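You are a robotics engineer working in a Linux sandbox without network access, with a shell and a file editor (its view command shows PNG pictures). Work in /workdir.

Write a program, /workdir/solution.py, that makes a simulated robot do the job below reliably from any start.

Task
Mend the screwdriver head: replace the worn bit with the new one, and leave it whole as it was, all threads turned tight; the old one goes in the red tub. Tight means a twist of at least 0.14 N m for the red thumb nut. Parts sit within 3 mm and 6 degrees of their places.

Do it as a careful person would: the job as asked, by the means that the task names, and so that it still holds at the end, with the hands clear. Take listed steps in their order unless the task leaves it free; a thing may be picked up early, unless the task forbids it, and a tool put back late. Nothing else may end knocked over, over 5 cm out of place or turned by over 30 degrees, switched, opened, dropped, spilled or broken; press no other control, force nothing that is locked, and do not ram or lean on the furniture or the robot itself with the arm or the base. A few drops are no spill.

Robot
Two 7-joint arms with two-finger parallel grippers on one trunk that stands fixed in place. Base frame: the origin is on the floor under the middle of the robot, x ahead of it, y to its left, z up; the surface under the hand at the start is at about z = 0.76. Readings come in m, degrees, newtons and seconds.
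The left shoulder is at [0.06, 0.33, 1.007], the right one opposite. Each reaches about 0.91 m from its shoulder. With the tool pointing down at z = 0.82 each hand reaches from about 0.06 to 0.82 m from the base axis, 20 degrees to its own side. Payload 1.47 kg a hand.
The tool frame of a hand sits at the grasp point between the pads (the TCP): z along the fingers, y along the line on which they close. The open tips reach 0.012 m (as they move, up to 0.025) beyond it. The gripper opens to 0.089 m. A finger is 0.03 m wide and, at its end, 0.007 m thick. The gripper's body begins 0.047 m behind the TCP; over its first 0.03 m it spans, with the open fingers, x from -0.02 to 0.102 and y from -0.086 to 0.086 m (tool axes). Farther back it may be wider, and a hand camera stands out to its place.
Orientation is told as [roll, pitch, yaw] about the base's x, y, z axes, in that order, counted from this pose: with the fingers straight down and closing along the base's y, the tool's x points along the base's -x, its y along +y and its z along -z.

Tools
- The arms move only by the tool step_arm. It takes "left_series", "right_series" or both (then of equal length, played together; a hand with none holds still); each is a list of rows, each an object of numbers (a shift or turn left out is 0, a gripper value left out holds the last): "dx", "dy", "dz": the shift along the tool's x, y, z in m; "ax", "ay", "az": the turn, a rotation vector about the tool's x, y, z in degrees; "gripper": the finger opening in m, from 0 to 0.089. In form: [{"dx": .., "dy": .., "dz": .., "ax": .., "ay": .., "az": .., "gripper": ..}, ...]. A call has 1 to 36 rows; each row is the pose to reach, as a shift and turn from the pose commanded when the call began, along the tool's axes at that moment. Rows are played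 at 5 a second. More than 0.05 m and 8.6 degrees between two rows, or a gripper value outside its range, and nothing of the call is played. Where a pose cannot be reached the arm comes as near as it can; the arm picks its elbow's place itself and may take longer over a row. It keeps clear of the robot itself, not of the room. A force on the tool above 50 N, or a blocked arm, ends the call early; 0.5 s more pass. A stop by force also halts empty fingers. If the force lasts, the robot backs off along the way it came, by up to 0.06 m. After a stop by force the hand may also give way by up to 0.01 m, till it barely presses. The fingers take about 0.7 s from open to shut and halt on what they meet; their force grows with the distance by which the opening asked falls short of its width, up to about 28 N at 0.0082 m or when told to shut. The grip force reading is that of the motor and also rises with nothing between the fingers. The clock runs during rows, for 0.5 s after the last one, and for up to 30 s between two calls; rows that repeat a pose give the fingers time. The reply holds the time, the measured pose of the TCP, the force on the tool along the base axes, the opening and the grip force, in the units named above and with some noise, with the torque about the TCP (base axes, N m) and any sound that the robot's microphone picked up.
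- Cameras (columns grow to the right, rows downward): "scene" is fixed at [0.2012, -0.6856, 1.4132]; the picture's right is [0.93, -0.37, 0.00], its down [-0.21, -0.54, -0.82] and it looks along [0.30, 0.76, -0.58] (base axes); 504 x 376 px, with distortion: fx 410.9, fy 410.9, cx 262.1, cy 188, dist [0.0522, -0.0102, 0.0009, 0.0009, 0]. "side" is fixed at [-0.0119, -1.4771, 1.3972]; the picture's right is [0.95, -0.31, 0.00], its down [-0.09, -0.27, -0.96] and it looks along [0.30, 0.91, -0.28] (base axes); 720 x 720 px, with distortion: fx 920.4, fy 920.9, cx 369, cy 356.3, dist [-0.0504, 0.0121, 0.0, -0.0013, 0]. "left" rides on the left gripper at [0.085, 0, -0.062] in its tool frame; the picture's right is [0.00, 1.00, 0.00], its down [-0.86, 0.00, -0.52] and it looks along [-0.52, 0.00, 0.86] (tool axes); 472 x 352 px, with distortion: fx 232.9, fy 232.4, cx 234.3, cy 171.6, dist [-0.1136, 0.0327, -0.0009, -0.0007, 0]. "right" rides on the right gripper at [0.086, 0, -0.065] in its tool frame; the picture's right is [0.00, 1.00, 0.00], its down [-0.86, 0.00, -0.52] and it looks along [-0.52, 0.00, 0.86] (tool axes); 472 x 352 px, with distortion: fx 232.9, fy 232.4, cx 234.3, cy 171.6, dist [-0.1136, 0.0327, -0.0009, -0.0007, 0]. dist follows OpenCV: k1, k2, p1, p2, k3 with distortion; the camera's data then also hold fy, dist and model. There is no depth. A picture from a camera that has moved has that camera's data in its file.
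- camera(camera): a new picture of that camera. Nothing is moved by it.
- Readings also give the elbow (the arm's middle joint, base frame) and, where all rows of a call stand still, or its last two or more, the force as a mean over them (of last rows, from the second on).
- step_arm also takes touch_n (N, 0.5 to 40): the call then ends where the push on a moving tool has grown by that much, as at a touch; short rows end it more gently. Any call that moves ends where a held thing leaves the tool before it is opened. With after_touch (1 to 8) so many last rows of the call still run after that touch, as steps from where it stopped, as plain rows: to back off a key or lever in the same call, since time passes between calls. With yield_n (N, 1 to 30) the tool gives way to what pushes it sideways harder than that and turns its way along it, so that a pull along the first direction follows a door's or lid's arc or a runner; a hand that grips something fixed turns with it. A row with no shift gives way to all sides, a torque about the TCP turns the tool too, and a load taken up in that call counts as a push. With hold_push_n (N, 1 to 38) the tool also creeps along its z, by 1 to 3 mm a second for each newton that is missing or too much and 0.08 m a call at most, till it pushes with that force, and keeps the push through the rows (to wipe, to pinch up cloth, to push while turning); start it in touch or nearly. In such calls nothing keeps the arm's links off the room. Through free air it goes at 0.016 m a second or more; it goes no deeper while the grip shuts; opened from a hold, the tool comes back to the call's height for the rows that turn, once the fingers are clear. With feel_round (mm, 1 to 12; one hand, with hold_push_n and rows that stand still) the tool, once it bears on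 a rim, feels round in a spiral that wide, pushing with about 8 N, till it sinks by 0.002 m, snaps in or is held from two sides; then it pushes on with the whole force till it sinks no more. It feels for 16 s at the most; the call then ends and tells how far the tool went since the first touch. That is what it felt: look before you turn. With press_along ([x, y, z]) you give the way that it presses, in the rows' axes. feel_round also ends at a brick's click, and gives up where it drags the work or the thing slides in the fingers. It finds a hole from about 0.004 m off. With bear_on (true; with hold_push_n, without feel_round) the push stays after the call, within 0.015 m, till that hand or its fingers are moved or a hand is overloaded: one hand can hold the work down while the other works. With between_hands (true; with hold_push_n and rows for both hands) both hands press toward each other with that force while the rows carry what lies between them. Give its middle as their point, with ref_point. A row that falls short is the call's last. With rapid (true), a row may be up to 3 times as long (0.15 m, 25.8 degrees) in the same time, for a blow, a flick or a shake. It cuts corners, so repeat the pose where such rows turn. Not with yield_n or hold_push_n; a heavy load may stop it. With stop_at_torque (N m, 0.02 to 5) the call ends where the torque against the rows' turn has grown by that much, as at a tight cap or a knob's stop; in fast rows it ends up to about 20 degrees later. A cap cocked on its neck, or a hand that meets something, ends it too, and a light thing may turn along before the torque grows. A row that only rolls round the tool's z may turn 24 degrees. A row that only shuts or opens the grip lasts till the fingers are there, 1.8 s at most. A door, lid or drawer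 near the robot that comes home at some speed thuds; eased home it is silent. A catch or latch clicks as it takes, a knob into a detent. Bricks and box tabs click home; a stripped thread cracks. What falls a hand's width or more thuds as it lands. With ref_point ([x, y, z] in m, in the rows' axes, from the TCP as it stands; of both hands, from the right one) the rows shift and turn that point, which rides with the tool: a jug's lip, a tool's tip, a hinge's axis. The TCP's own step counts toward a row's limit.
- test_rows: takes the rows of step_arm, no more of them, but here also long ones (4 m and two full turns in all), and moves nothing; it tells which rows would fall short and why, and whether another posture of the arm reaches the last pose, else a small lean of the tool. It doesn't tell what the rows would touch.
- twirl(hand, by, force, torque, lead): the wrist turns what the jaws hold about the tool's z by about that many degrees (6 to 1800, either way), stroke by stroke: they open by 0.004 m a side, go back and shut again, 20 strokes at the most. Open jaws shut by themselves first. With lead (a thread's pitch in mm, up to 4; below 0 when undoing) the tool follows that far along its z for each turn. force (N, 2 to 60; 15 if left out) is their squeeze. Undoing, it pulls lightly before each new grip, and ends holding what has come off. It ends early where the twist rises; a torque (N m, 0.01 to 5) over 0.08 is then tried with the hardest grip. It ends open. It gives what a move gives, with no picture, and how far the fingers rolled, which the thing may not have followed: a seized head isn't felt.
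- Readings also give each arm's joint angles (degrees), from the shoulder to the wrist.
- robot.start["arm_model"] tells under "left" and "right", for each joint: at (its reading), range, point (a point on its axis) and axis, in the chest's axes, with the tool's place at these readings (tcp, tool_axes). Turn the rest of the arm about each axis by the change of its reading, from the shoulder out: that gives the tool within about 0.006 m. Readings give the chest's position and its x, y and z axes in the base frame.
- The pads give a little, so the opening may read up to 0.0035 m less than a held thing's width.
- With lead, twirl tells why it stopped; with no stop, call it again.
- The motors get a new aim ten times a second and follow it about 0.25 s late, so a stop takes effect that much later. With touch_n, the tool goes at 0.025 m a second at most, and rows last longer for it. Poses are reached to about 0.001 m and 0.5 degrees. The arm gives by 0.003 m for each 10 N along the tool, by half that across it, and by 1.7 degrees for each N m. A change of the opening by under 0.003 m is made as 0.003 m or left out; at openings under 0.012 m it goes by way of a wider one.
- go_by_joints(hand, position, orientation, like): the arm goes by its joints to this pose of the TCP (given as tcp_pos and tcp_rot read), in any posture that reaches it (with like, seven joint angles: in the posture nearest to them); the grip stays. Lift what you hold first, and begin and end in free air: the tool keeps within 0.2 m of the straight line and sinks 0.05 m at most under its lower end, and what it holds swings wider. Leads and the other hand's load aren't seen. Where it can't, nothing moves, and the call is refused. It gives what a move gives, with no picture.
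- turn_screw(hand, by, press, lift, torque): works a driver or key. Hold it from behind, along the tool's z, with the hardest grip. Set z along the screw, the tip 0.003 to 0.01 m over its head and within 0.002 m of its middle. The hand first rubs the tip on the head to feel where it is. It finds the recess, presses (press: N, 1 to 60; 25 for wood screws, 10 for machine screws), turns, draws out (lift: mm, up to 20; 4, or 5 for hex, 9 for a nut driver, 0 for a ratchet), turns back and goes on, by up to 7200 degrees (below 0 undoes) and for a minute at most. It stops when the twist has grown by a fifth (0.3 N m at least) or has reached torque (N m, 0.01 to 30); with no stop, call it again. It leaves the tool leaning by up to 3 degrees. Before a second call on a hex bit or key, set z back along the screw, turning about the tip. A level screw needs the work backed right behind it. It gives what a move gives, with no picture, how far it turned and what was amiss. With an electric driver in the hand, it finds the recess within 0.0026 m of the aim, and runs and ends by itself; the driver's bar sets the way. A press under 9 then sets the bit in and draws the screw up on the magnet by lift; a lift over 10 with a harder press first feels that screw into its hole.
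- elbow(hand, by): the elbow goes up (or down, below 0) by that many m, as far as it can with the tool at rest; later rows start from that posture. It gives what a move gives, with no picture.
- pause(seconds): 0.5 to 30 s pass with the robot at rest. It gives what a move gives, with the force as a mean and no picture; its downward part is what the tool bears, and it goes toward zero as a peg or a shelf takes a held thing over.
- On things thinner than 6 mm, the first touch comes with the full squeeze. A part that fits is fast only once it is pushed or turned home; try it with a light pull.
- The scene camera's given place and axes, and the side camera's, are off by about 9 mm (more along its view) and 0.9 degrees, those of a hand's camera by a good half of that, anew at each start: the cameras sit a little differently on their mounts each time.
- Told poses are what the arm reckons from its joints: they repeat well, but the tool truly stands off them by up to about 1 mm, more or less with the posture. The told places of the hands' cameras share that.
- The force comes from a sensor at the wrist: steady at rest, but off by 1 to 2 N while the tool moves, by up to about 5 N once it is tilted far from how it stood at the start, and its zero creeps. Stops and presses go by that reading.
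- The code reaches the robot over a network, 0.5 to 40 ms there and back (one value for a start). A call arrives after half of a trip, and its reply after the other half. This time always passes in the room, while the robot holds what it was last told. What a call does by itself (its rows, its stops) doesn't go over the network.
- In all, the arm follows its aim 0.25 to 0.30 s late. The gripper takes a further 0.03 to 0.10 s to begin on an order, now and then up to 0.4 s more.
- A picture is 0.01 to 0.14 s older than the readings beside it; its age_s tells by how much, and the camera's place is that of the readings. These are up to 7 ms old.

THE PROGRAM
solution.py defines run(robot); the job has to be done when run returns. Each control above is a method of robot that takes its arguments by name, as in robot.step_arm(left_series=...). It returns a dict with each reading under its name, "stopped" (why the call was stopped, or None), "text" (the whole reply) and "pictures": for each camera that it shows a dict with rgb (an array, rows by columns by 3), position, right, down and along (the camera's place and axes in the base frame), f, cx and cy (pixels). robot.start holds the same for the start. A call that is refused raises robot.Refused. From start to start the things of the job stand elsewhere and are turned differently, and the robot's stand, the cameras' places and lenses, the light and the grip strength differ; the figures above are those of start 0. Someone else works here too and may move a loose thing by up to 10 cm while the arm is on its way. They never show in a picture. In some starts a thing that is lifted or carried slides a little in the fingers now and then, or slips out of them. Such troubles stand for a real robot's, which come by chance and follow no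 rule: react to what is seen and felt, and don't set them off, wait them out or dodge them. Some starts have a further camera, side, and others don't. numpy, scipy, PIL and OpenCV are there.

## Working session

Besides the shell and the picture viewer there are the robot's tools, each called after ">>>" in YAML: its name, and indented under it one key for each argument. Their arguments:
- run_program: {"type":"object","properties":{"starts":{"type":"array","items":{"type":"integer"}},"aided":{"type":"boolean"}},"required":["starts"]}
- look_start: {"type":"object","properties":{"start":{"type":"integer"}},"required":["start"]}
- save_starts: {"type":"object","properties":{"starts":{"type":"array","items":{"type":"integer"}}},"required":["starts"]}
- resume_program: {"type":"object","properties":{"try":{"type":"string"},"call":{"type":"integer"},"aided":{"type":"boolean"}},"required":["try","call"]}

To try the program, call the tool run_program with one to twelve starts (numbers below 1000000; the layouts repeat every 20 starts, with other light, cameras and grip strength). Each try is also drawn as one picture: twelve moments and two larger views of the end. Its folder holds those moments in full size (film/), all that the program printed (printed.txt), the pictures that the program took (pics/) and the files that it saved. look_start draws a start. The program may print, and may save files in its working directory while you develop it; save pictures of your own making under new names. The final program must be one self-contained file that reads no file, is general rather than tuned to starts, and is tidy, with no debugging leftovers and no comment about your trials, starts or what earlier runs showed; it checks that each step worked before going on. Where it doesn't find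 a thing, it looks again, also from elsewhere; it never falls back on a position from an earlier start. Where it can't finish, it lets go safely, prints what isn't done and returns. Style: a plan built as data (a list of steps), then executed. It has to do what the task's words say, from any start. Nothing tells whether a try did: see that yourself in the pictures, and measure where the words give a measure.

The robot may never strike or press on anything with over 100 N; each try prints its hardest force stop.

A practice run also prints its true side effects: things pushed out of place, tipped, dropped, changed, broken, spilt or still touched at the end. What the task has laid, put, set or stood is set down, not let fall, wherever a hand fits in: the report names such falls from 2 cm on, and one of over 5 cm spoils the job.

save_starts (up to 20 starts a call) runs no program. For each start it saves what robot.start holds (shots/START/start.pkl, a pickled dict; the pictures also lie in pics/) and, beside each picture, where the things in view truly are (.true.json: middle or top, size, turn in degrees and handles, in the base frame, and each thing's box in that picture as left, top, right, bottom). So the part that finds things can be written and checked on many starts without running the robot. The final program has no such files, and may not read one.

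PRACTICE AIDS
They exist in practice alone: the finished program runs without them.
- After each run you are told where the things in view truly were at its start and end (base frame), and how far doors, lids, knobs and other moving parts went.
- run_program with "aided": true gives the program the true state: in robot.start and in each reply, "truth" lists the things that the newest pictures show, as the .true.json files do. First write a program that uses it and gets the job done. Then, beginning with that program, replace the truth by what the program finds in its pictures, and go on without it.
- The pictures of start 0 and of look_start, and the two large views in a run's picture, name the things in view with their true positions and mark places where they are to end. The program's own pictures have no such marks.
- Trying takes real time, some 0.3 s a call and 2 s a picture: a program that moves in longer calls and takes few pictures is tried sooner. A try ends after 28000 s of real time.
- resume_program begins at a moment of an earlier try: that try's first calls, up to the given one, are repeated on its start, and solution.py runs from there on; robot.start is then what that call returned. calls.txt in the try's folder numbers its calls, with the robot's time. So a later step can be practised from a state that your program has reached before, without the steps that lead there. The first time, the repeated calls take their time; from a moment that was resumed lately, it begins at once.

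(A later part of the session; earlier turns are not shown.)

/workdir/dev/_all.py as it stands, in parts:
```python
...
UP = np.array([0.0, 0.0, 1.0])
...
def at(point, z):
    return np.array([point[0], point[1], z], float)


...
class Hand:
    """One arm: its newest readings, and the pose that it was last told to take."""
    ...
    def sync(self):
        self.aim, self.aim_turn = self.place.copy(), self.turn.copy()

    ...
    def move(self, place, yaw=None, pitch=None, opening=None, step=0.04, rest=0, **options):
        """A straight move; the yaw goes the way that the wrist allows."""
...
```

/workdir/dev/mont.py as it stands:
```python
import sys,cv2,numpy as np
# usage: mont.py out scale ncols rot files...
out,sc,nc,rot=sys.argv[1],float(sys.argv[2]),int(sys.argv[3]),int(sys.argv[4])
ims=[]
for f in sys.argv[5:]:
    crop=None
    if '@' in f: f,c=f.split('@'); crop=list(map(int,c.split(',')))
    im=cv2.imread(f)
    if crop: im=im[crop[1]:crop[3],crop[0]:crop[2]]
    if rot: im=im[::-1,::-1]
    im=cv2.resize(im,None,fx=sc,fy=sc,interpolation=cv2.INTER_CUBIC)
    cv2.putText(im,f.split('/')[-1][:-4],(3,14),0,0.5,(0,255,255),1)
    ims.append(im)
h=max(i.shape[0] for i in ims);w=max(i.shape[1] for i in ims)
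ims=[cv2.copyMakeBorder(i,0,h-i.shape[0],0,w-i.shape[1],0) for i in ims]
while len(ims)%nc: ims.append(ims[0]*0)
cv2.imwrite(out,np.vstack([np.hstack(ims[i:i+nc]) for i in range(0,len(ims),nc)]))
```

View /workdir/m.png

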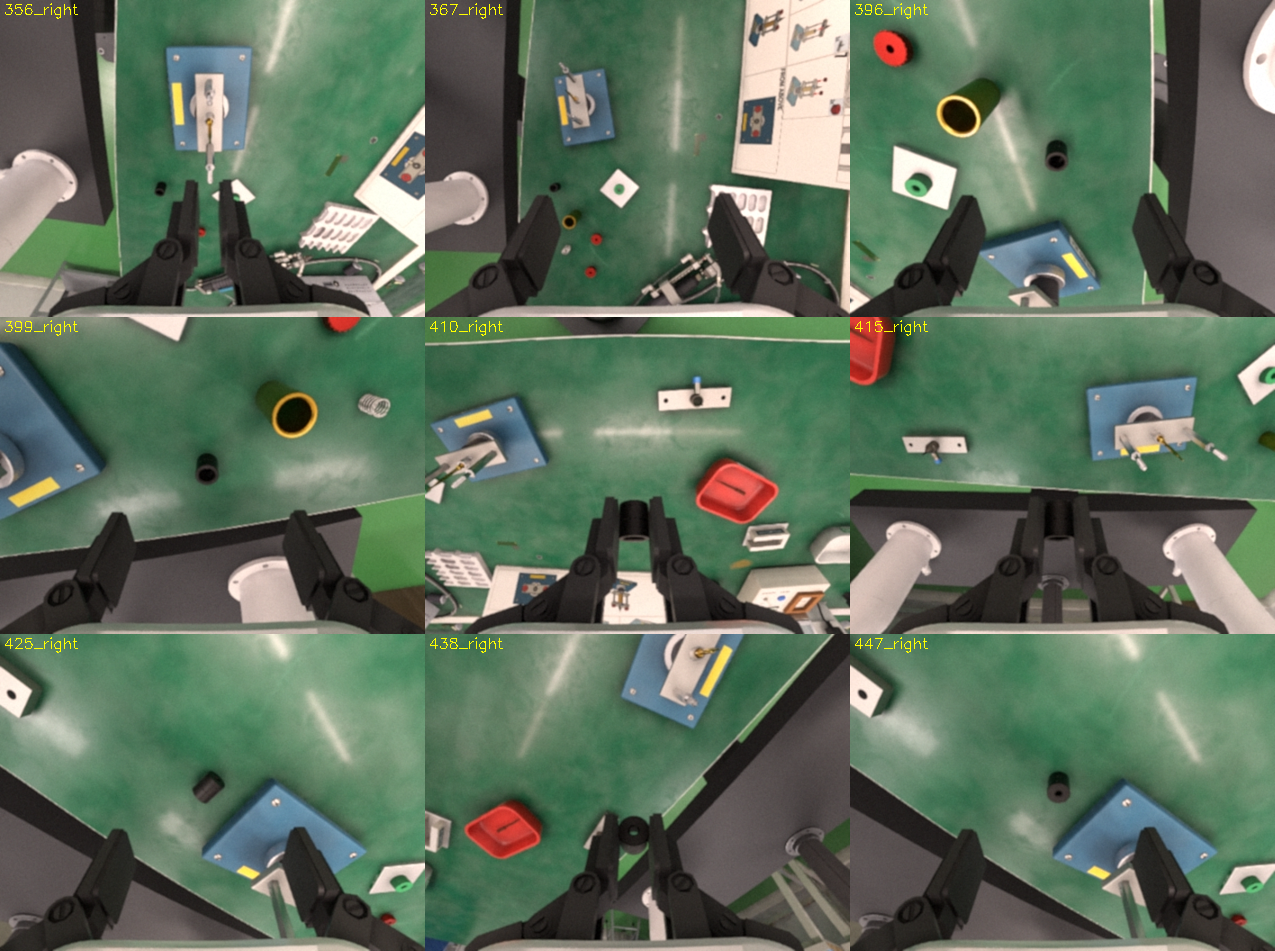

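>>> run_program:
  starts: [85,86,87,88,89,90,91,92,93,94,95,96]

```text
start 85: the program ran to its end; ended at 1159 s after 711 calls; force stops 0; side effects: none; picture: runs/037_start85/film.png
truly, at the start (base frame, m): service stand middle [0.595, -0.089, 0.83], turned -59.0 degrees; new bit middle [0.597, -0.378, 0.8], turned -120.0 degrees; brass barrel middle [0.595, -0.089, 0.848], turned -59.0 degrees; nose yoke middle [0.588, -0.093, 0.897], turned -59.0 degrees; red thumb nut middle [0.574, -0.055, 0.891], turned -59.0 degrees; red thumb nut middle [0.616, -0.123, 0.891], turned -59.0 degrees; head scrap top [0.472, 0.174, 0.764], turned -96.0 degrees; red tub middle [0.472, 0.174, 0.777], turned -96.0 degrees
truly, at the end (base frame, m): service stand middle [0.595, -0.089, 0.83], turned -58.0 degrees; new bit middle [0.596, -0.089, 0.859], turned 47.0 degrees; brass barrel middle [0.596, -0.09, 0.848], turned -165.0 degrees; nose yoke middle [0.589, -0.093, 0.897], turned -58.0 degrees; red thumb nut middle [0.574, -0.055, 0.891], turned 54.0 degrees; red thumb nut middle [0.616, -0.123, 0.891], turned 117.0 degrees; worn bit middle [0.472, 0.17, 0.767], turned -70.0 degrees; head scrap top [0.472, 0.174, 0.764], turned -96.0 degrees; screwdriver head leaflet middle [0.861, -0.071, 0.893], turned -85.0 degrees; round sticker middle [0.729, -0.177, 0.76], turned -13.0 degrees; tape strip middle [0.691, -0.247, 0.76], turned -84.0 degrees; green bit stand middle [0.597, -0.378, 0.769], turned -120.0 degrees
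truly, parts that move: screwdriver trigger turns from 0 (shut) to 3 (open) degrees: -0 at the start, -0 to -0 on the way, -0 at the end; screwdriver direction switch slides from -4 (shut) to 4 (open) mm: -4 at the start, -4 to -4 on the way, -4 at the end; vibration dial turns from -110 (shut) to 110 (open) degrees: -0 at the start, -0 to -0 on the way, -0 at the end; separator door turns from 0 (shut) to 110 (open) degrees: 0 at the start, 0 to 0 on the way, 0 at the end; tester power switch turns from -24 (shut) to 24 (open) degrees: -24 at the start, -24 to -24 on the way, -24 at the end; test button slides from 0 (shut) to 2 (open) mm: -0 at the start, -0 to -0 on the way, -0 at the end
The head is whole again with the new bit, and the worn bit lies in the tub.

start 86: the program ran to its end; ended at 997 s after 617 calls; force stops 0; side effects: none; picture: runs/037_start86/film.png
truly, at the start (base frame, m): service stand middle [0.579, -0.038, 0.83], turned -109.0 degrees; new bit middle [0.575, -0.322, 0.8], turned -61.0 degrees; brass barrel middle [0.579, -0.038, 0.848], turned -109.0 degrees; nose yoke middle [0.571, -0.035, 0.897], turned -109.0 degrees; red thumb nut middle [0.592, 0.0, 0.891], turned -109.0 degrees; red thumb nut middle [0.566, -0.076, 0.891], turned -109.0 degrees; head scrap top [0.557, 0.138, 0.764], turned -85.0 degrees; red tub middle [0.557, 0.138, 0.777], turned -85.0 degrees
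truly, at the end (base frame, m): service stand middle [0.575, -0.039, 0.83], turned -109.0 degrees; new bit middle [0.575, -0.039, 0.859], turned -140.0 degrees; brass barrel middle [0.575, -0.038, 0.848], turned 165.0 degrees; nose yoke middle [0.567, -0.035, 0.897], turned -109.0 degrees; red thumb nut middle [0.588, -0.001, 0.891], turned -54.0 degrees; red thumb nut middle [0.562, -0.077, 0.891], turned -115.0 degrees; worn bit middle [0.555, 0.136, 0.767], turned -16.0 degrees; head scrap top [0.557, 0.138, 0.764], turned -85.0 degrees; screwdriver head leaflet middle [0.84, -0.042, 0.893], turned -86.0 degrees; round sticker middle [0.728, -0.143, 0.76], turned -16.0 degrees; tape strip middle [0.686, -0.21, 0.76], turned -87.0 degrees; red tub middle [0.557, 0.138, 0.777], turned -85.0 degrees; green bit stand middle [0.575, -0.322, 0.769], turned -61.0 degrees
truly, parts that move: vibration dial turns from -110 (shut) to 110 (open) degrees: -0 at the start, -0 to -0 on the way, -0 at the end; screwdriver trigger turns from 0 (shut) to 3 (open) degrees: -0 at the start, -0 to -0 on the way, -0 at the end; screwdriver direction switch slides from -4 (shut) to 4 (open) mm: -4 at the start, -4 to -4 on the way, -4 at the end; separator door turns from 0 (shut) to 110 (open) degrees: 0 at the start, 0 to 0 on the way, 0 at the end; feeder power switch turns from -24 (shut) to 24 (open) degrees: 24 at the start, 24 to 24 on the way, 24 at the end; tester power switch turns from -24 (shut) to 24 (open) degrees: -24 at the start, -24 to -24 on the way, -24 at the end; test button slides from 0 (shut) to 2 (open) mm: -0 at the start, -0 to -0 on the way, -0 at the end
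The head is whole again with the new bit, and the worn bit lies in the tub.

start 87: the program ran to its end; ended at 1093 s after 684 calls; force stops 0; side effects: none; picture: runs/037_start87/film.png
truly, at the start (base frame, m): service stand middle [0.388, -0.143, 0.83], turned -94.0 degrees; new bit middle [0.534, -0.327, 0.8], turned -59.0 degrees; brass barrel middle [0.388, -0.143, 0.848], turned -94.0 degrees; nose yoke middle [0.38, -0.142, 0.897], turned -94.0 degrees; red thumb nut middle [0.391, -0.103, 0.891], turned -94.0 degrees; red thumb nut middle [0.385, -0.183, 0.891], turned -94.0 degrees; head scrap top [0.417, 0.201, 0.764], turned -86.0 degrees; red tub middle [0.417, 0.201, 0.777], turned -86.0 degrees
truly, at the end (base frame, m): service stand middle [0.388, -0.143, 0.83], turned -94.0 degrees; new bit middle [0.388, -0.143, 0.859], turned -124.0 degrees; brass barrel middle [0.388, -0.143, 0.848], turned 177.0 degrees; nose yoke middle [0.38, -0.142, 0.897], turned -94.0 degrees; red thumb nut middle [0.391, -0.103, 0.891], turned -82.0 degrees; red thumb nut middle [0.385, -0.183, 0.891], turned -177.0 degrees; worn bit middle [0.417, 0.198, 0.767], turned 0.0 degrees; head scrap top [0.417, 0.201, 0.764], turned -86.0 degrees; green bit stand middle [0.534, -0.327, 0.769], turned -59.0 degrees; tape strip middle [0.657, -0.227, 0.76], turned -86.0 degrees
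truly, parts that move: vibration dial turns from -110 (shut) to 110 (open) degrees: -0 at the start, -0 to -0 on the way, -0 at the end; screwdriver trigger turns from 0 (shut) to 3 (open) degrees: -0 at the start, -0 to -0 on the way, -0 at the end; screwdriver direction switch slides from -4 (shut) to 4 (open) mm: -4 at the start, -4 to -4 on the way, -4 at the end; separator door turns from 0 (shut) to 110 (open) degrees: 0 at the start, 0 to 0 on the way, 0 at the end; test button slides from 0 (shut) to 2 (open) mm: -0 at the start, -0 to -0 on the way, -0 at the end
take_off first nut: the part slipped in the fingers
screw_on second nut: the second nut is not where it was seen
The head is whole again with the new bit, and the worn bit lies in the tub.

start 88: the program ran to its end; ended at 595 s after 430 calls; force stops 0; side effects: none; picture: runs/037_start88/film.png
truly, at the start (base frame, m): service stand middle [0.422, -0.099, 0.83], turned -46.0 degrees; new bit middle [0.435, -0.45, 0.8], turned -73.0 degrees; brass barrel middle [0.422, -0.099, 0.848], turned -46.0 degrees; nose yoke middle [0.416, -0.105, 0.897], turned -46.0 degrees; red thumb nut middle [0.394, -0.071, 0.891], turned -46.0 degrees; red thumb nut middle [0.45, -0.128, 0.891], turned -46.0 degrees; head scrap top [0.464, 0.128, 0.764], turned -91.0 degrees; red tub middle [0.464, 0.128, 0.777], turned -91.0 degrees; green bit stand middle [0.435, -0.45, 0.769], turned -73.0 degrees
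truly, at the end (base frame, m): service stand middle [0.421, -0.099, 0.83], turned -46.0 degrees; new bit middle [0.303, 0.141, 0.763], turned -119.0 degrees; return spring middle [0.354, 0.047, 0.769], turned -23.0 degrees; brass barrel middle [0.591, -0.136, 0.785], turned -70.0 degrees; nose yoke middle [0.346, -0.299, 0.784], turned -22.0 degrees; black collar middle [0.529, -0.292, 0.771], turned -70.0 degrees; red thumb nut middle [0.46, -0.255, 0.766], turned -68.0 degrees; red thumb nut middle [0.534, -0.214, 0.766], turned -138.0 degrees; worn bit middle [0.457, 0.124, 0.767], turned -178.0 degrees; head scrap top [0.464, 0.128, 0.764], turned -91.0 degrees; red tub middle [0.464, 0.128, 0.777], turned -91.0 degrees; module holder middle [0.569, 0.227, 0.775], turned -89.0 degrees; pass tub middle [0.613, 0.425, 0.777], turned -95.0 degrees
truly, parts that move: tester power switch turns from -24 (shut) to 24 (open) degrees: -24 at the start, -24 to -24 on the way, -24 at the end; test button slides from 0 (shut) to 2 (open) mm: -0 at the start, -0 to -0 on the way, -0 at the end; screwdriver trigger turns from 0 (shut) to 3 (open) degrees: -0 at the start, -0 to -0 on the way, -0 at the end; screwdriver direction switch slides from -4 (shut) to 4 (open) mm: -4 at the start, -4 to -4 on the way, -4 at the end
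fit new bit: the new bit does not go on
fit new bit: the arm fell short of its aim
fit new bit: the arm fell short of its aim
fit new bit: the arm fell short of its aim
fit new bit: the arm fell short of its aim
fit new bit: the arm fell short of its aim
fit new bit: the arm fell short of its aim
fit new bit: the arm fell short of its aim
fit new bit: the arm fell short of its aim
fit new bit: the arm fell short of its aim
fit new bit: the arm fell short of its aim
fit new bit: the arm fell short of its aim
Not done: fit new bit, fit collar, fit spring, fit barrel, fit yoke, screw_on second nut, screw_on first nut, withdraw

start 89: the program ran to its end; ended at 968 s after 593 calls; force stops 0; side effects: none; picture: runs/037_start89/film.png
truly, at the start (base frame, m): service stand middle [0.512, -0.153, 0.83], turned -83.0 degrees; new bit middle [0.635, -0.27, 0.8], turned -87.0 degrees; brass barrel middle [0.512, -0.153, 0.848], turned -83.0 degrees; nose yoke middle [0.503, -0.154, 0.897], turned -83.0 degrees; red thumb nut middle [0.507, -0.114, 0.891], turned -83.0 degrees; red thumb nut middle [0.516, -0.193, 0.891], turned -83.0 degrees; head scrap top [0.503, 0.235, 0.764], turned -108.0 degrees; red tub middle [0.503, 0.235, 0.777], turned -108.0 degrees
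truly, at the end (base frame, m): service stand middle [0.512, -0.153, 0.83], turned -83.0 degrees; new bit middle [0.512, -0.153, 0.859], turned -139.0 degrees; brass barrel middle [0.512, -0.153, 0.848], turned -154.0 degrees; nose yoke middle [0.504, -0.154, 0.897], turned -83.0 degrees; red thumb nut middle [0.507, -0.114, 0.891], turned -46.0 degrees; red thumb nut middle [0.516, -0.193, 0.891], turned -56.0 degrees; worn bit middle [0.503, 0.232, 0.767], turned -15.0 degrees; head scrap top [0.503, 0.235, 0.764], turned -108.0 degrees; green bit stand middle [0.635, -0.27, 0.769], turned -87.0 degrees; tape strip middle [0.723, -0.176, 0.76], turned -84.0 degrees; round sticker middle [0.761, -0.107, 0.76], turned -13.0 degrees
truly, parts that move: screwdriver direction switch slides from -4 (shut) to 4 (open) mm: -4 at the start, -4 to -4 on the way, -4 at the end; screwdriver trigger turns from 0 (shut) to 3 (open) degrees: -0 at the start, -0 to -0 on the way, -0 at the end; vibration dial turns from -110 (shut) to 110 (open) degrees: -0 at the start, -0 to -0 on the way, -0 at the end; separator door turns from 0 (shut) to 110 (open) degrees: 0 at the start, 0 to 0 on the way, 0 at the end; feeder power switch turns from -24 (shut) to 24 (open) degrees: 24 at the start, 24 to 24 on the way, 24 at the end
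The head is whole again with the new bit, and the worn bit lies in the tub.

start 90: the program ran to its end; ended at 959 s after 574 calls; force stops 0; side effects: none; picture: runs/037_start90/film.png
truly, at the start (base frame, m): service stand middle [0.478, -0.117, 0.83], turned -173.0 degrees; new bit middle [0.494, -0.348, 0.8], turned -74.0 degrees; brass barrel middle [0.478, -0.117, 0.848], turned -173.0 degrees; nose yoke middle [0.477, -0.108, 0.897], turned -173.0 degrees; red thumb nut middle [0.517, -0.112, 0.891], turned -173.0 degrees; red thumb nut middle [0.438, -0.121, 0.891], turned -173.0 degrees; head scrap top [0.618, 0.172, 0.764], turned -107.0 degrees; green bit stand middle [0.494, -0.348, 0.769], turned -74.0 degrees
truly, at the end (base frame, m): service stand middle [0.478, -0.117, 0.83], turned -173.0 degrees; new bit middle [0.478, -0.117, 0.859], turned 142.0 degrees; brass barrel middle [0.478, -0.118, 0.848], turned 108.0 degrees; nose yoke middle [0.477, -0.109, 0.897], turned -173.0 degrees; red thumb nut middle [0.518, -0.113, 0.891], turned 16.0 degrees; red thumb nut middle [0.438, -0.122, 0.891], turned 78.0 degrees; worn bit middle [0.619, 0.168, 0.767], turned 166.0 degrees; head scrap top [0.618, 0.172, 0.764], turned -107.0 degrees; green bit stand middle [0.494, -0.348, 0.769], turned -74.0 degrees; tape strip middle [0.683, -0.265, 0.76], turned -97.0 degrees
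truly, parts that move: vibration dial turns from -110 (shut) to 110 (open) degrees: -0 at the start, -0 to -0 on the way, -0 at the end; separator door turns from 0 (shut) to 110 (open) degrees: 0 at the start, 0 to 0 on the way, 0 at the end; screwdriver trigger turns from 0 (shut) to 3 (open) degrees: -0 at the start, -0 to -0 on the way, -0 at the end; screwdriver direction switch slides from -4 (shut) to 4 (open) mm: -4 at the start, -4 to -4 on the way, -4 at the end; tester power switch turns from -24 (shut) to 24 (open) degrees: -24 at the start, -24 to -24 on the way, -24 at the end; test button slides from 0 (shut) to 2 (open) mm: -0 at the start, -0 to -0 on the way, -0 at the end
The head is whole again with the new bit, and the worn bit lies in the tub.

start 91: the program ran to its end; ended at 1009 s after 602 calls; force stops 0; side effects: none; picture: runs/037_start91/film.png
truly, at the start (base frame, m): service stand middle [0.462, -0.213, 0.83], turned -106.0 degrees; new bit middle [0.447, -0.358, 0.8], turned -85.0 degrees; brass barrel middle [0.462, -0.213, 0.848], turned -106.0 degrees; nose yoke middle [0.454, -0.211, 0.897], turned -106.0 degrees; red thumb nut middle [0.473, -0.175, 0.891], turned -106.0 degrees; red thumb nut middle [0.451, -0.251, 0.891], turned -106.0 degrees; head scrap top [0.446, 0.176, 0.764], turned -94.0 degrees; red tub middle [0.446, 0.176, 0.777], turned -94.0 degrees; green bit stand middle [0.447, -0.358, 0.769], turned -85.0 degrees; vibration dial middle [0.698, -0.687, 1.068], turned to -0.0 degrees (shut -110.0, open 110.0); separator door middle [0.704, -0.619, 0.974], turned to 0.0 degrees (shut 0.0, open 110.0)
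truly, at the end (base frame, m): service stand middle [0.462, -0.213, 0.83], turned -106.0 degrees; new bit middle [0.462, -0.213, 0.859], turned -60.0 degrees; brass barrel middle [0.463, -0.213, 0.848], turned 159.0 degrees; nose yoke middle [0.455, -0.211, 0.897], turned -106.0 degrees; red thumb nut middle [0.473, -0.175, 0.891], turned 162.0 degrees; red thumb nut middle [0.451, -0.252, 0.891], turned 153.0 degrees; worn bit middle [0.447, 0.173, 0.767], turned 1.0 degrees; head scrap top [0.446, 0.176, 0.764], turned -94.0 degrees; green bit stand middle [0.447, -0.358, 0.769], turned -85.0 degrees; tape strip middle [0.612, -0.267, 0.76], turned -89.0 degrees; round sticker middle [0.657, -0.201, 0.76], turned -18.0 degrees; screwdriver head leaflet middle [0.788, -0.108, 0.893], turned -94.0 degrees
truly, parts that move: vibration dial turns from -110 (shut) to 110 (open) degrees: -0 at the start, -0 to -0 on the way, -0 at the end; separator door turns from 0 (shut) to 110 (open) degrees: 0 at the start, 0 to 0 on the way, 0 at the end; tester power switch turns from -24 (shut) to 24 (open) degrees: -24 at the start, -24 to -24 on the way, -24 at the end; feeder power switch turns from -24 (shut) to 24 (open) degrees: 24 at the start, 24 to 24 on the way, 24 at the end; screwdriver trigger turns from 0 (shut) to 3 (open) degrees: -0 at the start, -0 to -0 on the way, -0 at the end; screwdriver direction switch slides from -4 (shut) to 4 (open) mm: -4 at the start, -4 to -4 on the way, -4 at the end; test button slides from 0 (shut) to 2 (open) mm: -0 at the start, -0 to -0 on the way, -0 at the end
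The head is whole again with the new bit, and the worn bit lies in the tub.

start 92: the program ran to its end; ended at 1367 s after 854 calls; force stops 0; side effects: none; picture: runs/037_start92/film.png
truly, at the start (base frame, m): service stand middle [0.615, 0.001, 0.83], turned -76.0 degrees; new bit middle [0.614, -0.249, 0.8], turned -52.0 degrees; brass barrel middle [0.615, 0.001, 0.848], turned -76.0 degrees; nose yoke middle [0.607, -0.001, 0.897], turned -76.0 degrees; red thumb nut middle [0.606, 0.039, 0.891], turned -76.0 degrees; red thumb nut middle [0.625, -0.038, 0.891], turned -76.0 degrees; head scrap top [0.498, 0.32, 0.764], turned -70.0 degrees; red tub middle [0.498, 0.32, 0.777], turned -70.0 degrees
truly, at the end (base frame, m): service stand middle [0.614, 0.0, 0.83], turned -76.0 degrees; new bit middle [0.614, -0.001, 0.859], turned -94.0 degrees; brass barrel middle [0.614, -0.001, 0.848], turned -149.0 degrees; nose yoke middle [0.606, -0.002, 0.897], turned -76.0 degrees; red thumb nut middle [0.604, 0.038, 0.891], turned -126.0 degrees; red thumb nut middle [0.623, -0.039, 0.891], turned -157.0 degrees; head scrap top [0.498, 0.32, 0.764], turned -70.0 degrees; screwdriver head leaflet middle [0.857, 0.046, 0.893], turned -78.0 degrees; tape strip middle [0.708, -0.121, 0.76], turned -85.0 degrees; round sticker middle [0.747, -0.052, 0.76], turned -14.0 degrees; green bit stand middle [0.614, -0.249, 0.769], turned -52.0 degrees
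truly, parts that move: screwdriver trigger turns from 0 (shut) to 3 (open) degrees: -0 at the start, -0 to -0 on the way, -0 at the end; separator door turns from 0 (shut) to 110 (open) degrees: 0 at the start, 0 to 0 on the way, 0 at the end; screwdriver direction switch slides from -4 (shut) to 4 (open) mm: -4 at the start, -4 to -4 on the way, -4 at the end; vibration dial turns from -110 (shut) to 110 (open) degrees: -0 at the start, -0 to -0 on the way, -0 at the end; feeder power switch turns from -24 (shut) to 24 (open) degrees: 24 at the start, 24 to 24 on the way, 24 at the end; tester power switch turns from -24 (shut) to 24 (open) degrees: -24 at the start, -24 to -24 on the way, -24 at the end; test button slides from 0 (shut) to 2 (open) mm: -0 at the start, -0 to -0 on the way, -0 at the end
take_off second nut: the part slipped in the fingers
scrap worn bit: the part slipped in the fingers
scrap worn bit: the part slipped in the fingers
fit yoke: the part slipped in the fingers
The head is whole again with the new bit, and the worn bit lies in the tub.

start 93: the program ran to its end; ended at 969 s after 610 calls; force stops 0; side effects: none; picture: runs/037_start93/film.png
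truly, at the start (base frame, m): service stand middle [0.42, -0.146, 0.83], turned -126.0 degrees; new bit middle [0.481, -0.439, 0.8], turned -87.0 degrees; brass barrel middle [0.42, -0.146, 0.848], turned -126.0 degrees; nose yoke middle [0.414, -0.141, 0.897], turned -126.0 degrees; red thumb nut middle [0.444, -0.114, 0.891], turned -126.0 degrees; red thumb nut middle [0.397, -0.178, 0.891], turned -126.0 degrees; head scrap top [0.441, 0.116, 0.764], turned -85.0 degrees; red tub middle [0.441, 0.116, 0.777], turned -85.0 degrees; green bit stand middle [0.481, -0.439, 0.769], turned -87.0 degrees
truly, at the end (base frame, m): service stand middle [0.418, -0.147, 0.83], turned -126.0 degrees; new bit middle [0.418, -0.147, 0.859], turned -168.0 degrees; brass barrel middle [0.418, -0.147, 0.848], turned 152.0 degrees; nose yoke middle [0.412, -0.143, 0.897], turned -126.0 degrees; red thumb nut middle [0.442, -0.115, 0.891], turned 170.0 degrees; red thumb nut middle [0.395, -0.18, 0.891], turned 100.0 degrees; worn bit middle [0.441, 0.113, 0.767], turned 1.0 degrees; head scrap top [0.441, 0.116, 0.764], turned -85.0 degrees; tape strip middle [0.619, -0.325, 0.76], turned -94.0 degrees; green bit stand middle [0.481, -0.439, 0.769], turned -87.0 degrees; red tub middle [0.441, 0.116, 0.777], turned -85.0 degrees; round sticker middle [0.67, -0.264, 0.76], turned -24.0 degrees
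truly, parts that move: tester power switch turns from -24 (shut) to 24 (open) degrees: -24 at the start, -24 to -24 on the way, -24 at the end; separator door turns from 0 (shut) to 110 (open) degrees: 0 at the start, 0 to 0 on the way, 0 at the end; vibration dial turns from -110 (shut) to 110 (open) degrees: -0 at the start, -0 to -0 on the way, -0 at the end; screwdriver trigger turns from 0 (shut) to 3 (open) degrees: -0 at the start, -0 to -0 on the way, -0 at the end; feeder power switch turns from -24 (shut) to 24 (open) degrees: 24 at the start, 24 to 24 on the way, 24 at the end; screwdriver direction switch slides from -4 (shut) to 4 (open) mm: -4 at the start, -4 to -4 on the way, -4 at the end; test button slides from 0 (shut) to 2 (open) mm: -0 at the start, -0 to -0 on the way, -0 at the end
The head is whole again with the new bit, and the worn bit lies in the tub.

start 94: the program ran to its end; ended at 1113 s after 682 calls; force stops 0; side effects: none; picture: runs/037_start94/film.png
truly, at the start (base frame, m): service stand middle [0.552, -0.105, 0.83], turned -143.0 degrees; new bit middle [0.49, -0.347, 0.8], turned -90.0 degrees; brass barrel middle [0.552, -0.105, 0.848], turned -143.0 degrees; nose yoke middle [0.547, -0.098, 0.897], turned -143.0 degrees; red thumb nut middle [0.584, -0.08, 0.891], turned -143.0 degrees; red thumb nut middle [0.52, -0.129, 0.891], turned -143.0 degrees; head scrap top [0.484, 0.207, 0.764], turned -80.0 degrees; green bit stand middle [0.49, -0.347, 0.769], turned -90.0 degrees; tape strip middle [0.62, -0.254, 0.76], turned -94.0 degrees; red tub middle [0.484, 0.207, 0.777], turned -80.0 degrees; round sticker middle [0.67, -0.193, 0.76], turned -24.0 degrees; separator door middle [0.678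, -0.613, 0.974], turned to 0.0 degrees (shut 0.0, open 110.0)
truly, at the end (base frame, m): service stand middle [0.552, -0.105, 0.83], turned -143.0 degrees; new bit middle [0.552, -0.105, 0.859], turned 157.0 degrees; brass barrel middle [0.553, -0.104, 0.848], turned 1.0 degrees; nose yoke middle [0.548, -0.098, 0.897], turned -143.0 degrees; red thumb nut middle [0.584, -0.081, 0.891], turned 104.0 degrees; red thumb nut middle [0.52, -0.129, 0.891], turned -126.0 degrees; worn bit middle [0.485, 0.204, 0.767], turned -165.0 degrees; head scrap top [0.484, 0.207, 0.764], turned -80.0 degrees; green bit stand middle [0.49, -0.347, 0.769], turned -90.0 degrees; tape strip middle [0.62, -0.254, 0.76], turned -94.0 degrees
truly, parts that move: separator door turns from 0 (shut) to 110 (open) degrees: 0 at the start, 0 to 0 on the way, 0 at the end; vibration dial turns from -110 (shut) to 110 (open) degrees: -0 at the start, -0 to -0 on the way, -0 at the end; screwdriver trigger turns from 0 (shut) to 3 (open) degrees: -0 at the start, -0 to -0 on the way, -0 at the end; screwdriver direction switch slides from -4 (shut) to 4 (open) mm: -4 at the start, -4 to -4 on the way, -4 at the end
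fit barrel: the part slipped in the fingers
The head is whole again with the new bit, and the worn bit lies in the tub.

start 95: the program ran to its end; ended at 1103 s after 690 calls; force stops 0; side effects: none; picture: runs/037_start95/film.png
truly, at the start (base frame, m): service stand middle [0.432, -0.219, 0.83], turned -104.0 degrees; new bit middle [0.441, -0.461, 0.8], turned -105.0 degrees; brass barrel middle [0.432, -0.219, 0.848], turned -104.0 degrees; nose yoke middle [0.423, -0.217, 0.897], turned -104.0 degrees; red thumb nut middle [0.442, -0.18, 0.891], turned -104.0 degrees; red thumb nut middle [0.422, -0.258, 0.891], turned -104.0 degrees; head scrap top [0.42, 0.105, 0.764], turned -97.0 degrees; green bit stand middle [0.441, -0.461, 0.769], turned -105.0 degrees; separator door middle [0.669, -0.691, 0.974], turned to 0.0 degrees (shut 0.0, open 110.0); red tub middle [0.42, 0.105, 0.777], turned -97.0 degrees; vibration dial middle [0.659, -0.758, 1.068], turned to -0.0 degrees (shut -110.0, open 110.0); clear screw tube middle [0.553, -0.709, 0.823]; screwdriver trigger middle [0.492, -0.713, 0.803], turned to -0.0 degrees (shut 0.0, open 3.0); auto-feed screwdriver middle [0.533, -0.662, 0.782], turned -141.0 degrees; screwdriver direction switch middle [0.442, -0.748, 0.8], slid to -0.004 (shut -0.004, open 0.004); feeder power switch middle [0.633, -0.829, 1.075], turned to 24.0 degrees (shut -24.0, open 24.0)
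truly, at the end (base frame, m): service stand middle [0.431, -0.219, 0.83], turned -105.0 degrees; new bit middle [0.431, -0.219, 0.859], turned -166.0 degrees; brass barrel middle [0.431, -0.218, 0.848], turned -179.0 degrees; nose yoke middle [0.423, -0.217, 0.897], turned -105.0 degrees; red thumb nut middle [0.441, -0.181, 0.891], turned -85.0 degrees; red thumb nut middle [0.421, -0.258, 0.891], turned 158.0 degrees; worn bit middle [0.42, 0.111, 0.767], turned -8.0 degrees; head scrap top [0.42, 0.105, 0.764], turned -97.0 degrees; tape strip middle [0.591, -0.335, 0.76], turned -91.0 degrees; green bit stand middle [0.441, -0.461, 0.769], turned -105.0 degrees; screwdriver head leaflet middle [0.729, -0.186, 0.893], turned -89.0 degrees
truly, parts that move: separator door turns from 0 (shut) to 110 (open) degrees: 0 at the start, 0 to 0 on the way, 0 at the end; vibration dial turns from -110 (shut) to 110 (open) degrees: -0 at the start, -0 to -0 on the way, -0 at the end; screwdriver trigger turns from 0 (shut) to 3 (open) degrees: -0 at the start, -0 to -0 on the way, -0 at the end; screwdriver direction switch slides from -4 (shut) to 4 (open) mm: -4 at the start, -4 to -4 on the way, -4 at the end; feeder power switch turns from -24 (shut) to 24 (open) degrees: 24 at the start, 24 to 24 on the way, 24 at the end; test button slides from 0 (shut) to 2 (open) mm: -0 at the start, -0 to -0 on the way, -0 at the end; tester power switch turns from -24 (shut) to 24 (open) degrees: -24 at the start, -24 to -24 on the way, -24 at the end
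take_off barrel: the part slipped in the fingers
The head is whole again with the new bit, and the worn bit lies in the tub.

start 96: the program ran to its end; ended at 992 s after 591 calls; force stops 0; side effects: none; picture: runs/037_start96/film.png
truly, at the start (base frame, m): service stand middle [0.569, -0.162, 0.83], turned -126.0 degrees; new bit middle [0.546, -0.334, 0.8], turned -105.0 degrees; brass barrel middle [0.569, -0.162, 0.848], turned -126.0 degrees; nose yoke middle [0.562, -0.157, 0.897], turned -126.0 degrees; red thumb nut middle [0.592, -0.129, 0.891], turned -126.0 degrees; red thumb nut middle [0.546, -0.194, 0.891], turned -126.0 degrees; head scrap top [0.548, 0.183, 0.764], turned -85.0 degrees; red tub middle [0.548, 0.183, 0.777], turned -85.0 degrees; green bit stand middle [0.546, -0.334, 0.769], turned -105.0 degrees
truly, at the end (base frame, m): service stand middle [0.569, -0.162, 0.83], turned -126.0 degrees; new bit middle [0.569, -0.162, 0.859], turned 159.0 degrees; brass barrel middle [0.57, -0.161, 0.848], turned 139.0 degrees; nose yoke middle [0.563, -0.157, 0.897], turned -126.0 degrees; red thumb nut middle [0.592, -0.13, 0.891], turned -87.0 degrees; red thumb nut middle [0.545, -0.194, 0.891], turned 113.0 degrees; worn bit middle [0.548, 0.179, 0.767], turned 1.0 degrees; head scrap top [0.548, 0.183, 0.764], turned -85.0 degrees; green bit stand middle [0.546, -0.334, 0.769], turned -105.0 degrees; tape strip middle [0.704, -0.214, 0.76], turned -84.0 degrees; round sticker middle [0.743, -0.146, 0.76], turned -14.0 degrees; screwdriver head leaflet middle [0.849, -0.053, 0.893], turned -85.0 degrees
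truly, parts that move: screwdriver direction switch slides from -4 (shut) to 4 (open) mm: -4 at the start, -4 to -4 on the way, -4 at the end; screwdriver trigger turns from 0 (shut) to 3 (open) degrees: -0 at the start, -0 to -0 on the way, -0 at the end; vibration dial turns from -110 (shut) to 110 (open) degrees: -0 at the start, -0 to -0 on the way, -0 at the end; separator door turns from 0 (shut) to 110 (open) degrees: 0 at the start, 0 to 0 on the way, 0 at the end; tester power switch turns from -24 (shut) to 24 (open) degrees: -24 at the start, -24 to -24 on the way, -24 at the end; test button slides from 0 (shut) to 2 (open) mm: -0 at the start, -0 to -0 on the way, -0 at the end
The head is whole again with the new bit, and the worn bit lies in the tub.
```

```bash
cd /workdir/runs/037_start88; ls pics | grep right.png | sort -n | tr '\n' ' '; echo; grep -vn step_arm calls.txt | sed -n '24,80p' | cut -d: -f2 | tr '\n' ';'; ls pics | grep -v -E 'png$|_right.json' | head
```

```text
000_right.png 008_right.png 011_right.png 013_right.png 015_right.png 019_right.png 022_right.png 027_right.png 032_right.png 035_right.png 040_right.png 045_right.png 108_right.png 119_right.png 174_right.png 184_right.png 198_right.png 208_right.png 219_right.png 230_right.png 243_right.png 252_right.png 263_right.png 271_right.png 282_right.png 292_right.png 295_right.png 297_right.png 312_right.png 440_right.png 
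214 345.2 s camera;224 362.8 s camera;232 375.2 s camera;242 393.6 s camera;251 406.8 s camera;254 413.2 s camera;256 416.6 s camera;270 439.6 s camera;393 560.3 s camera;000_left.json
000_scene.json
000_side.json
```

View /workdir/runs/037_start88/film.png

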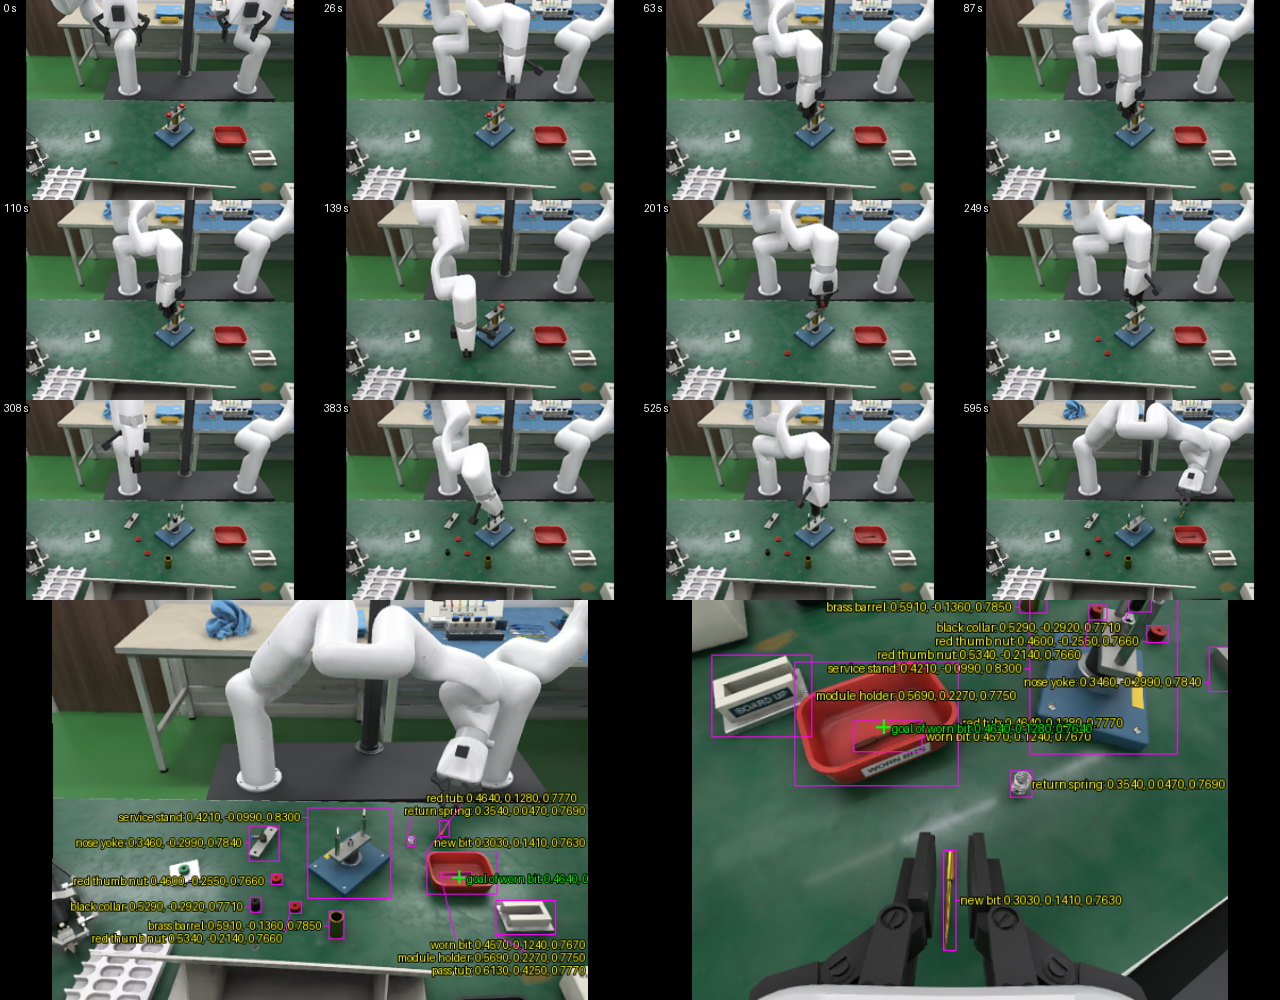

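```bash
cd /workdir/runs/037_start88/pics; python3 /workdir/dev/mont.py /workdir/m.png 2.2 3 0 295_right.png@136,80,336,260 297_right.png@136,80,336,260 312_right.png@136,172,336,352 440_right.png@136,172,336,352 ../../035_start68/pics/$(ls ../../035_start68/pics | grep right.png | sort -n | awk -F_ '$1>300{print;exit}')@136,172,336,352; cd /workdir; sed -n 255,290p runs/037_start88/calls.txt | tr '\n' ';'; sed -n 388,412p runs/037_start88/calls.txt | tr '\n' ';'
cat > solution.py <<'E'
def run(robot):
    r=robot.start
    print(r['text'])
    r=robot.camera(camera='right')
    for t in r['truth']:
        if 'bit' in t['name'] or 'service' in t['name']: print(t)
E
```

```text
255 416.5 s step_arm;256 416.6 s camera;257 418.1 s step_arm;258 419.5 s step_arm;259 420.8 s step_arm;260 422.2 s step_arm;261 426.2 s step_arm;262 427.4 s step_arm;263 428.6 s step_arm;264 430.0 s step_arm;265 431.2 s step_arm;266 432.8 s step_arm;267 434.2 s step_arm;268 437.0 s step_arm;269 439.6 s step_arm;270 439.6 s camera;271 440.4 s step_arm;272 441.4 s step_arm;273 442.2 s step_arm;274 443.0 s step_arm;275 445.1 s step_arm;276 446.1 s step_arm;277 446.9 s step_arm;278 447.7 s step_arm;279 448.9 s step_arm;280 449.9 s step_arm;281 450.7 s step_arm;282 451.6 s step_arm;283 452.7 s step_arm;284 453.8 s step_arm;285 454.6 s step_arm;286 455.7 s step_arm;287 456.5 s step_arm;288 457.7 s step_arm;289 458.5 s step_arm;290 459.3 s step_arm;388 553.5 s step_arm;389 554.3 s step_arm;390 555.2 s step_arm;391 558.0 s step_arm;392 560.3 s step_arm;393 560.3 s camera;394 562.5 s step_arm;395 563.5 s step_arm;396 564.3 s step_arm;397 565.1 s step_arm;398 566.1 s step_arm;399 566.9 s step_arm;400 567.7 s step_arm;401 568.7 s step_arm;402 569.5 s step_arm;403 570.4 s step_arm;404 571.3 s step_arm;405 572.1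 s step_arm;406 573.0 s step_arm;407 574.0 s step_arm;408 574.8 s step_arm;409 575.6 s step_arm;410 576.6 s step_arm;411 577.4 s step_arm;412 578.2 s step_arm;
```

View /workdir/m.png

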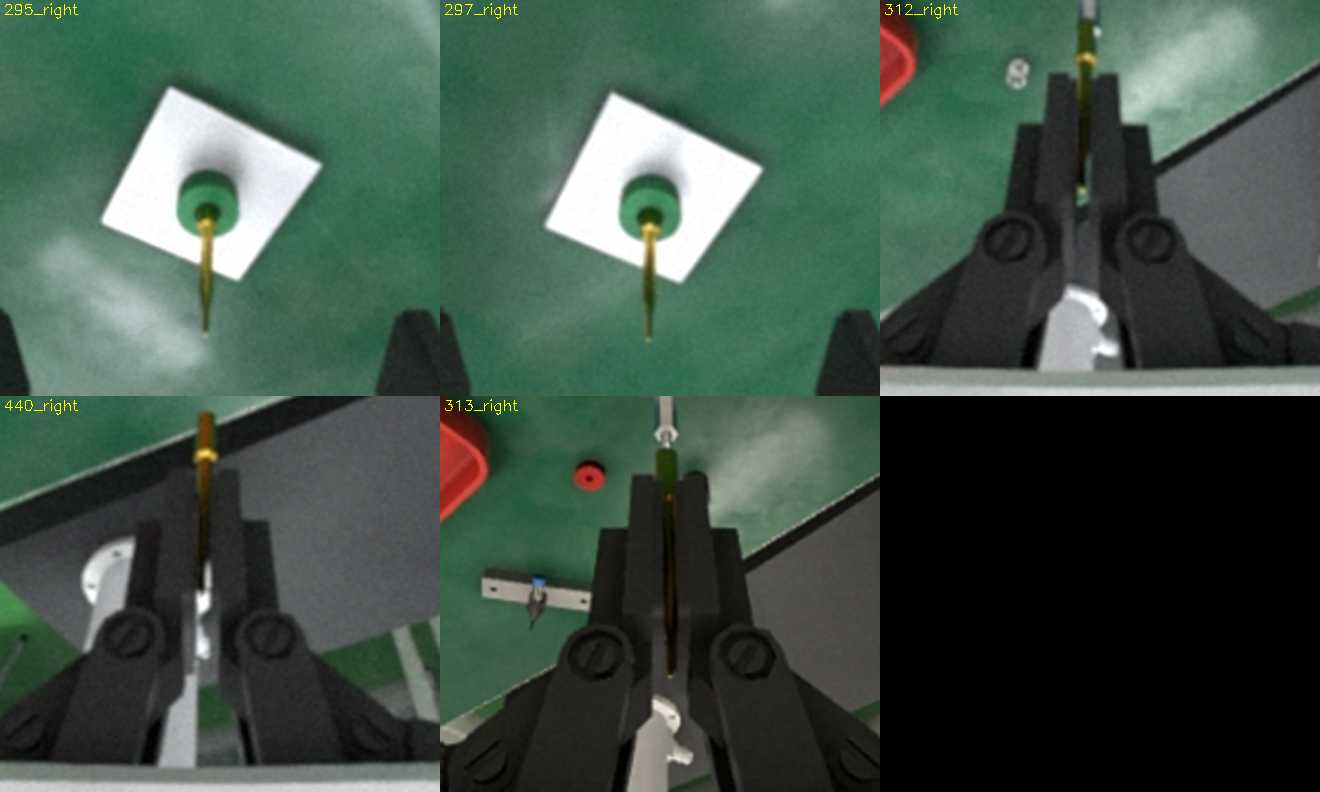

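>>> resume_program:
  try: "037_start88"
  call: 275
  aided: true

```text
start 88: the program ran to its end; ended at 445 s after 1 calls; force stops 0; side effects: head bit is still touched; picture: runs/038_start88/film.png
truly, at the start (base frame, m): service stand middle [0.422, -0.099, 0.83], turned -46.0 degrees; new bit middle [0.435, -0.45, 0.8], turned -73.0 degrees; brass barrel middle [0.422, -0.099, 0.848], turned -46.0 degrees; nose yoke middle [0.416, -0.105, 0.897], turned -46.0 degrees; red thumb nut middle [0.394, -0.071, 0.891], turned -46.0 degrees; red thumb nut middle [0.45, -0.128, 0.891], turned -46.0 degrees; head scrap top [0.464, 0.128, 0.764], turned -91.0 degrees; red tub middle [0.464, 0.128, 0.777], turned -91.0 degrees; green bit stand middle [0.435, -0.45, 0.769], turned -73.0 degrees
truly, at the end (base frame, m): service stand middle [0.421, -0.099, 0.83], turned -46.0 degrees; new bit middle [0.421, -0.099, 0.859], turned 151.0 degrees; return spring middle [0.354, 0.047, 0.769], turned -23.0 degrees; brass barrel middle [0.591, -0.136, 0.785], turned -70.0 degrees; nose yoke middle [0.346, -0.299, 0.784], turned -22.0 degrees; black collar middle [0.529, -0.292, 0.771], turned -70.0 degrees; red thumb nut middle [0.46, -0.255, 0.766], turned -68.0 degrees; red thumb nut middle [0.534, -0.214, 0.766], turned -138.0 degrees; worn bit middle [0.457, 0.124, 0.767], turned -178.0 degrees; head scrap top [0.464, 0.128, 0.764], turned -91.0 degrees; red tub middle [0.464, 0.128, 0.777], turned -91.0 degrees; round sticker middle [0.617, -0.284, 0.76], turned -22.0 degrees; tape strip middle [0.568, -0.346, 0.76], turned -93.0 degrees; screwdriver head leaflet middle [0.759, -0.208, 0.893], turned -95.0 degrees; green bit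 stand middle [0.434, -0.45, 0.769], turned -73.0 degrees; module holder middle [0.569, 0.227, 0.775], turned -89.0 degrees
truly, parts that move: tester power switch turns from -24 (shut) to 24 (open) degrees: -24 at the start, -24 to -24 on the way, -24 at the end; test button slides from 0 (shut) to 2 (open) mm: -0 at the start, -0 to -0 on the way, -0 at the end; separator door turns from 0 (shut) to 110 (open) degrees: 0 at the start, 0 to 0 on the way, 0 at the end; screwdriver trigger turns from 0 (shut) to 3 (open) degrees: -0 at the start, -0 to -0 on the way, -0 at the end; screwdriver direction switch slides from -4 (shut) to 4 (open) mm: -4 at the start, -4 to -4 on the way, -4 at the end; tester spring pins slides from 0 (shut) to 5 (open) mm: -0 at the start, -0 to -0 on the way, -0 at the end
time_s: 445.1
left_tcp_pos: [0.2194, 0.4998, 1.1802]
left_tcp_rot: [0.0, 0.0, 0.0]
left_contact_force: [0.2, 0.2, -0.7]
left_torque: [-0.02, 0.03, 0.0]
left_grip_width: 0.0887
left_grasp_force: 0.0
left_joint angles: [56.9, -70.6, -27.0, 109.8, -35.7, 132.7, -158.7]
left_elbow: [-0.062, 0.562, 1.148]
right_tcp_pos: [0.4216, -0.0996, 0.8932]
right_tcp_rot: [0.1, 0.2, 134.2]
right_contact_force: [0.1, -0.3, 0.2]
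right_torque: [0.0, -0.04, 0.0]
right_grip_width: 0.004
right_grasp_force: 25.4
right_joint angles: [-30.3, -4.7, 62.3, 132.3, 5.2, 50.1, 74.4]
right_elbow: [0.0841, -0.29, 1.301]
right joints allow a turn about the tool's z of: [140.0, -250.0]
chest position: [0.0001, -0.0002, 1.0069]
chest axes: [[1.0, 0.0, 0.0], [0.0, 1.0, 0.0], [0.0, 0.0, 1.0]]
stopped in row 8 (right hand): the force on the tool changed by as much as was asked; the commanded pose now lies on the row's line, as far along as the tool got
{'name': 'service stand', 'centre': [0.421, -0.099, 0.83], 'size': [0.15, 0.11, 0.139], 'yaw': -46.0, 'tilt': 0, 'foot_top_z': [0.76, 0.899]}
{'name': 'new bit', 'centre': [0.421, -0.099, 0.859], 'size': [0.006, 0.006, 0.068], 'yaw': 151.0, 'tilt': 1, 'foot_top_z': [0.825, 0.893]}
{'name': 'worn bit', 'centre': [0.457, 0.124, 0.767], 'size': [0.006, 0.006, 0.068], 'yaw': -178.0, 'tilt': 92, 'foot_top_z': [0.761, 0.772]}
{'name': 'green bit stand', 'centre': [0.434, -0.45, 0.769], 'size': [0.06, 0.06, 0.018], 'yaw': -73.0, 'tilt': 0, 'foot_top_z': [0.76, 0.778]}
```

```bash
cd /workdir; cp solution.py dev/peek.py; cp dev/sol_036.py solution.py
```

```text
(no output)
```

```bash
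cd /workdir; cat src/[a-y]_*.py | grep -v '#DBG$' > solution.py; cat >> solution.py <<'E'

def run(robot):
    def ex(t): return [l for l in t.split('\n') if not l.startswith(('left_','chest','right_t','right_c','right_g'))]
    print(robot.start['text'])
    h=Hand(robot,'right')
    orig=robot.step_arm
    class R:
        Refused=robot.Refused
        def step_arm(self,**k):
            r=orig(**k); print(r['right_tcp_pos'],r['right_tcp_rot'],ex(r['text'])); return r
    h.robot=R()
    print('up'); h.move(at(h.aim,0.99),step=0.01); h.sync()
    print('pitch0'); h.move(h.aim+0.03*UP,pitch=0); h.sync()
    print('up'); h.move(at(h.aim,0.99),step=0.01); h.sync()
    print('home'); h.move([0.38,-0.25,1.08]); h.sync()
E
```

```text
(no output)
```

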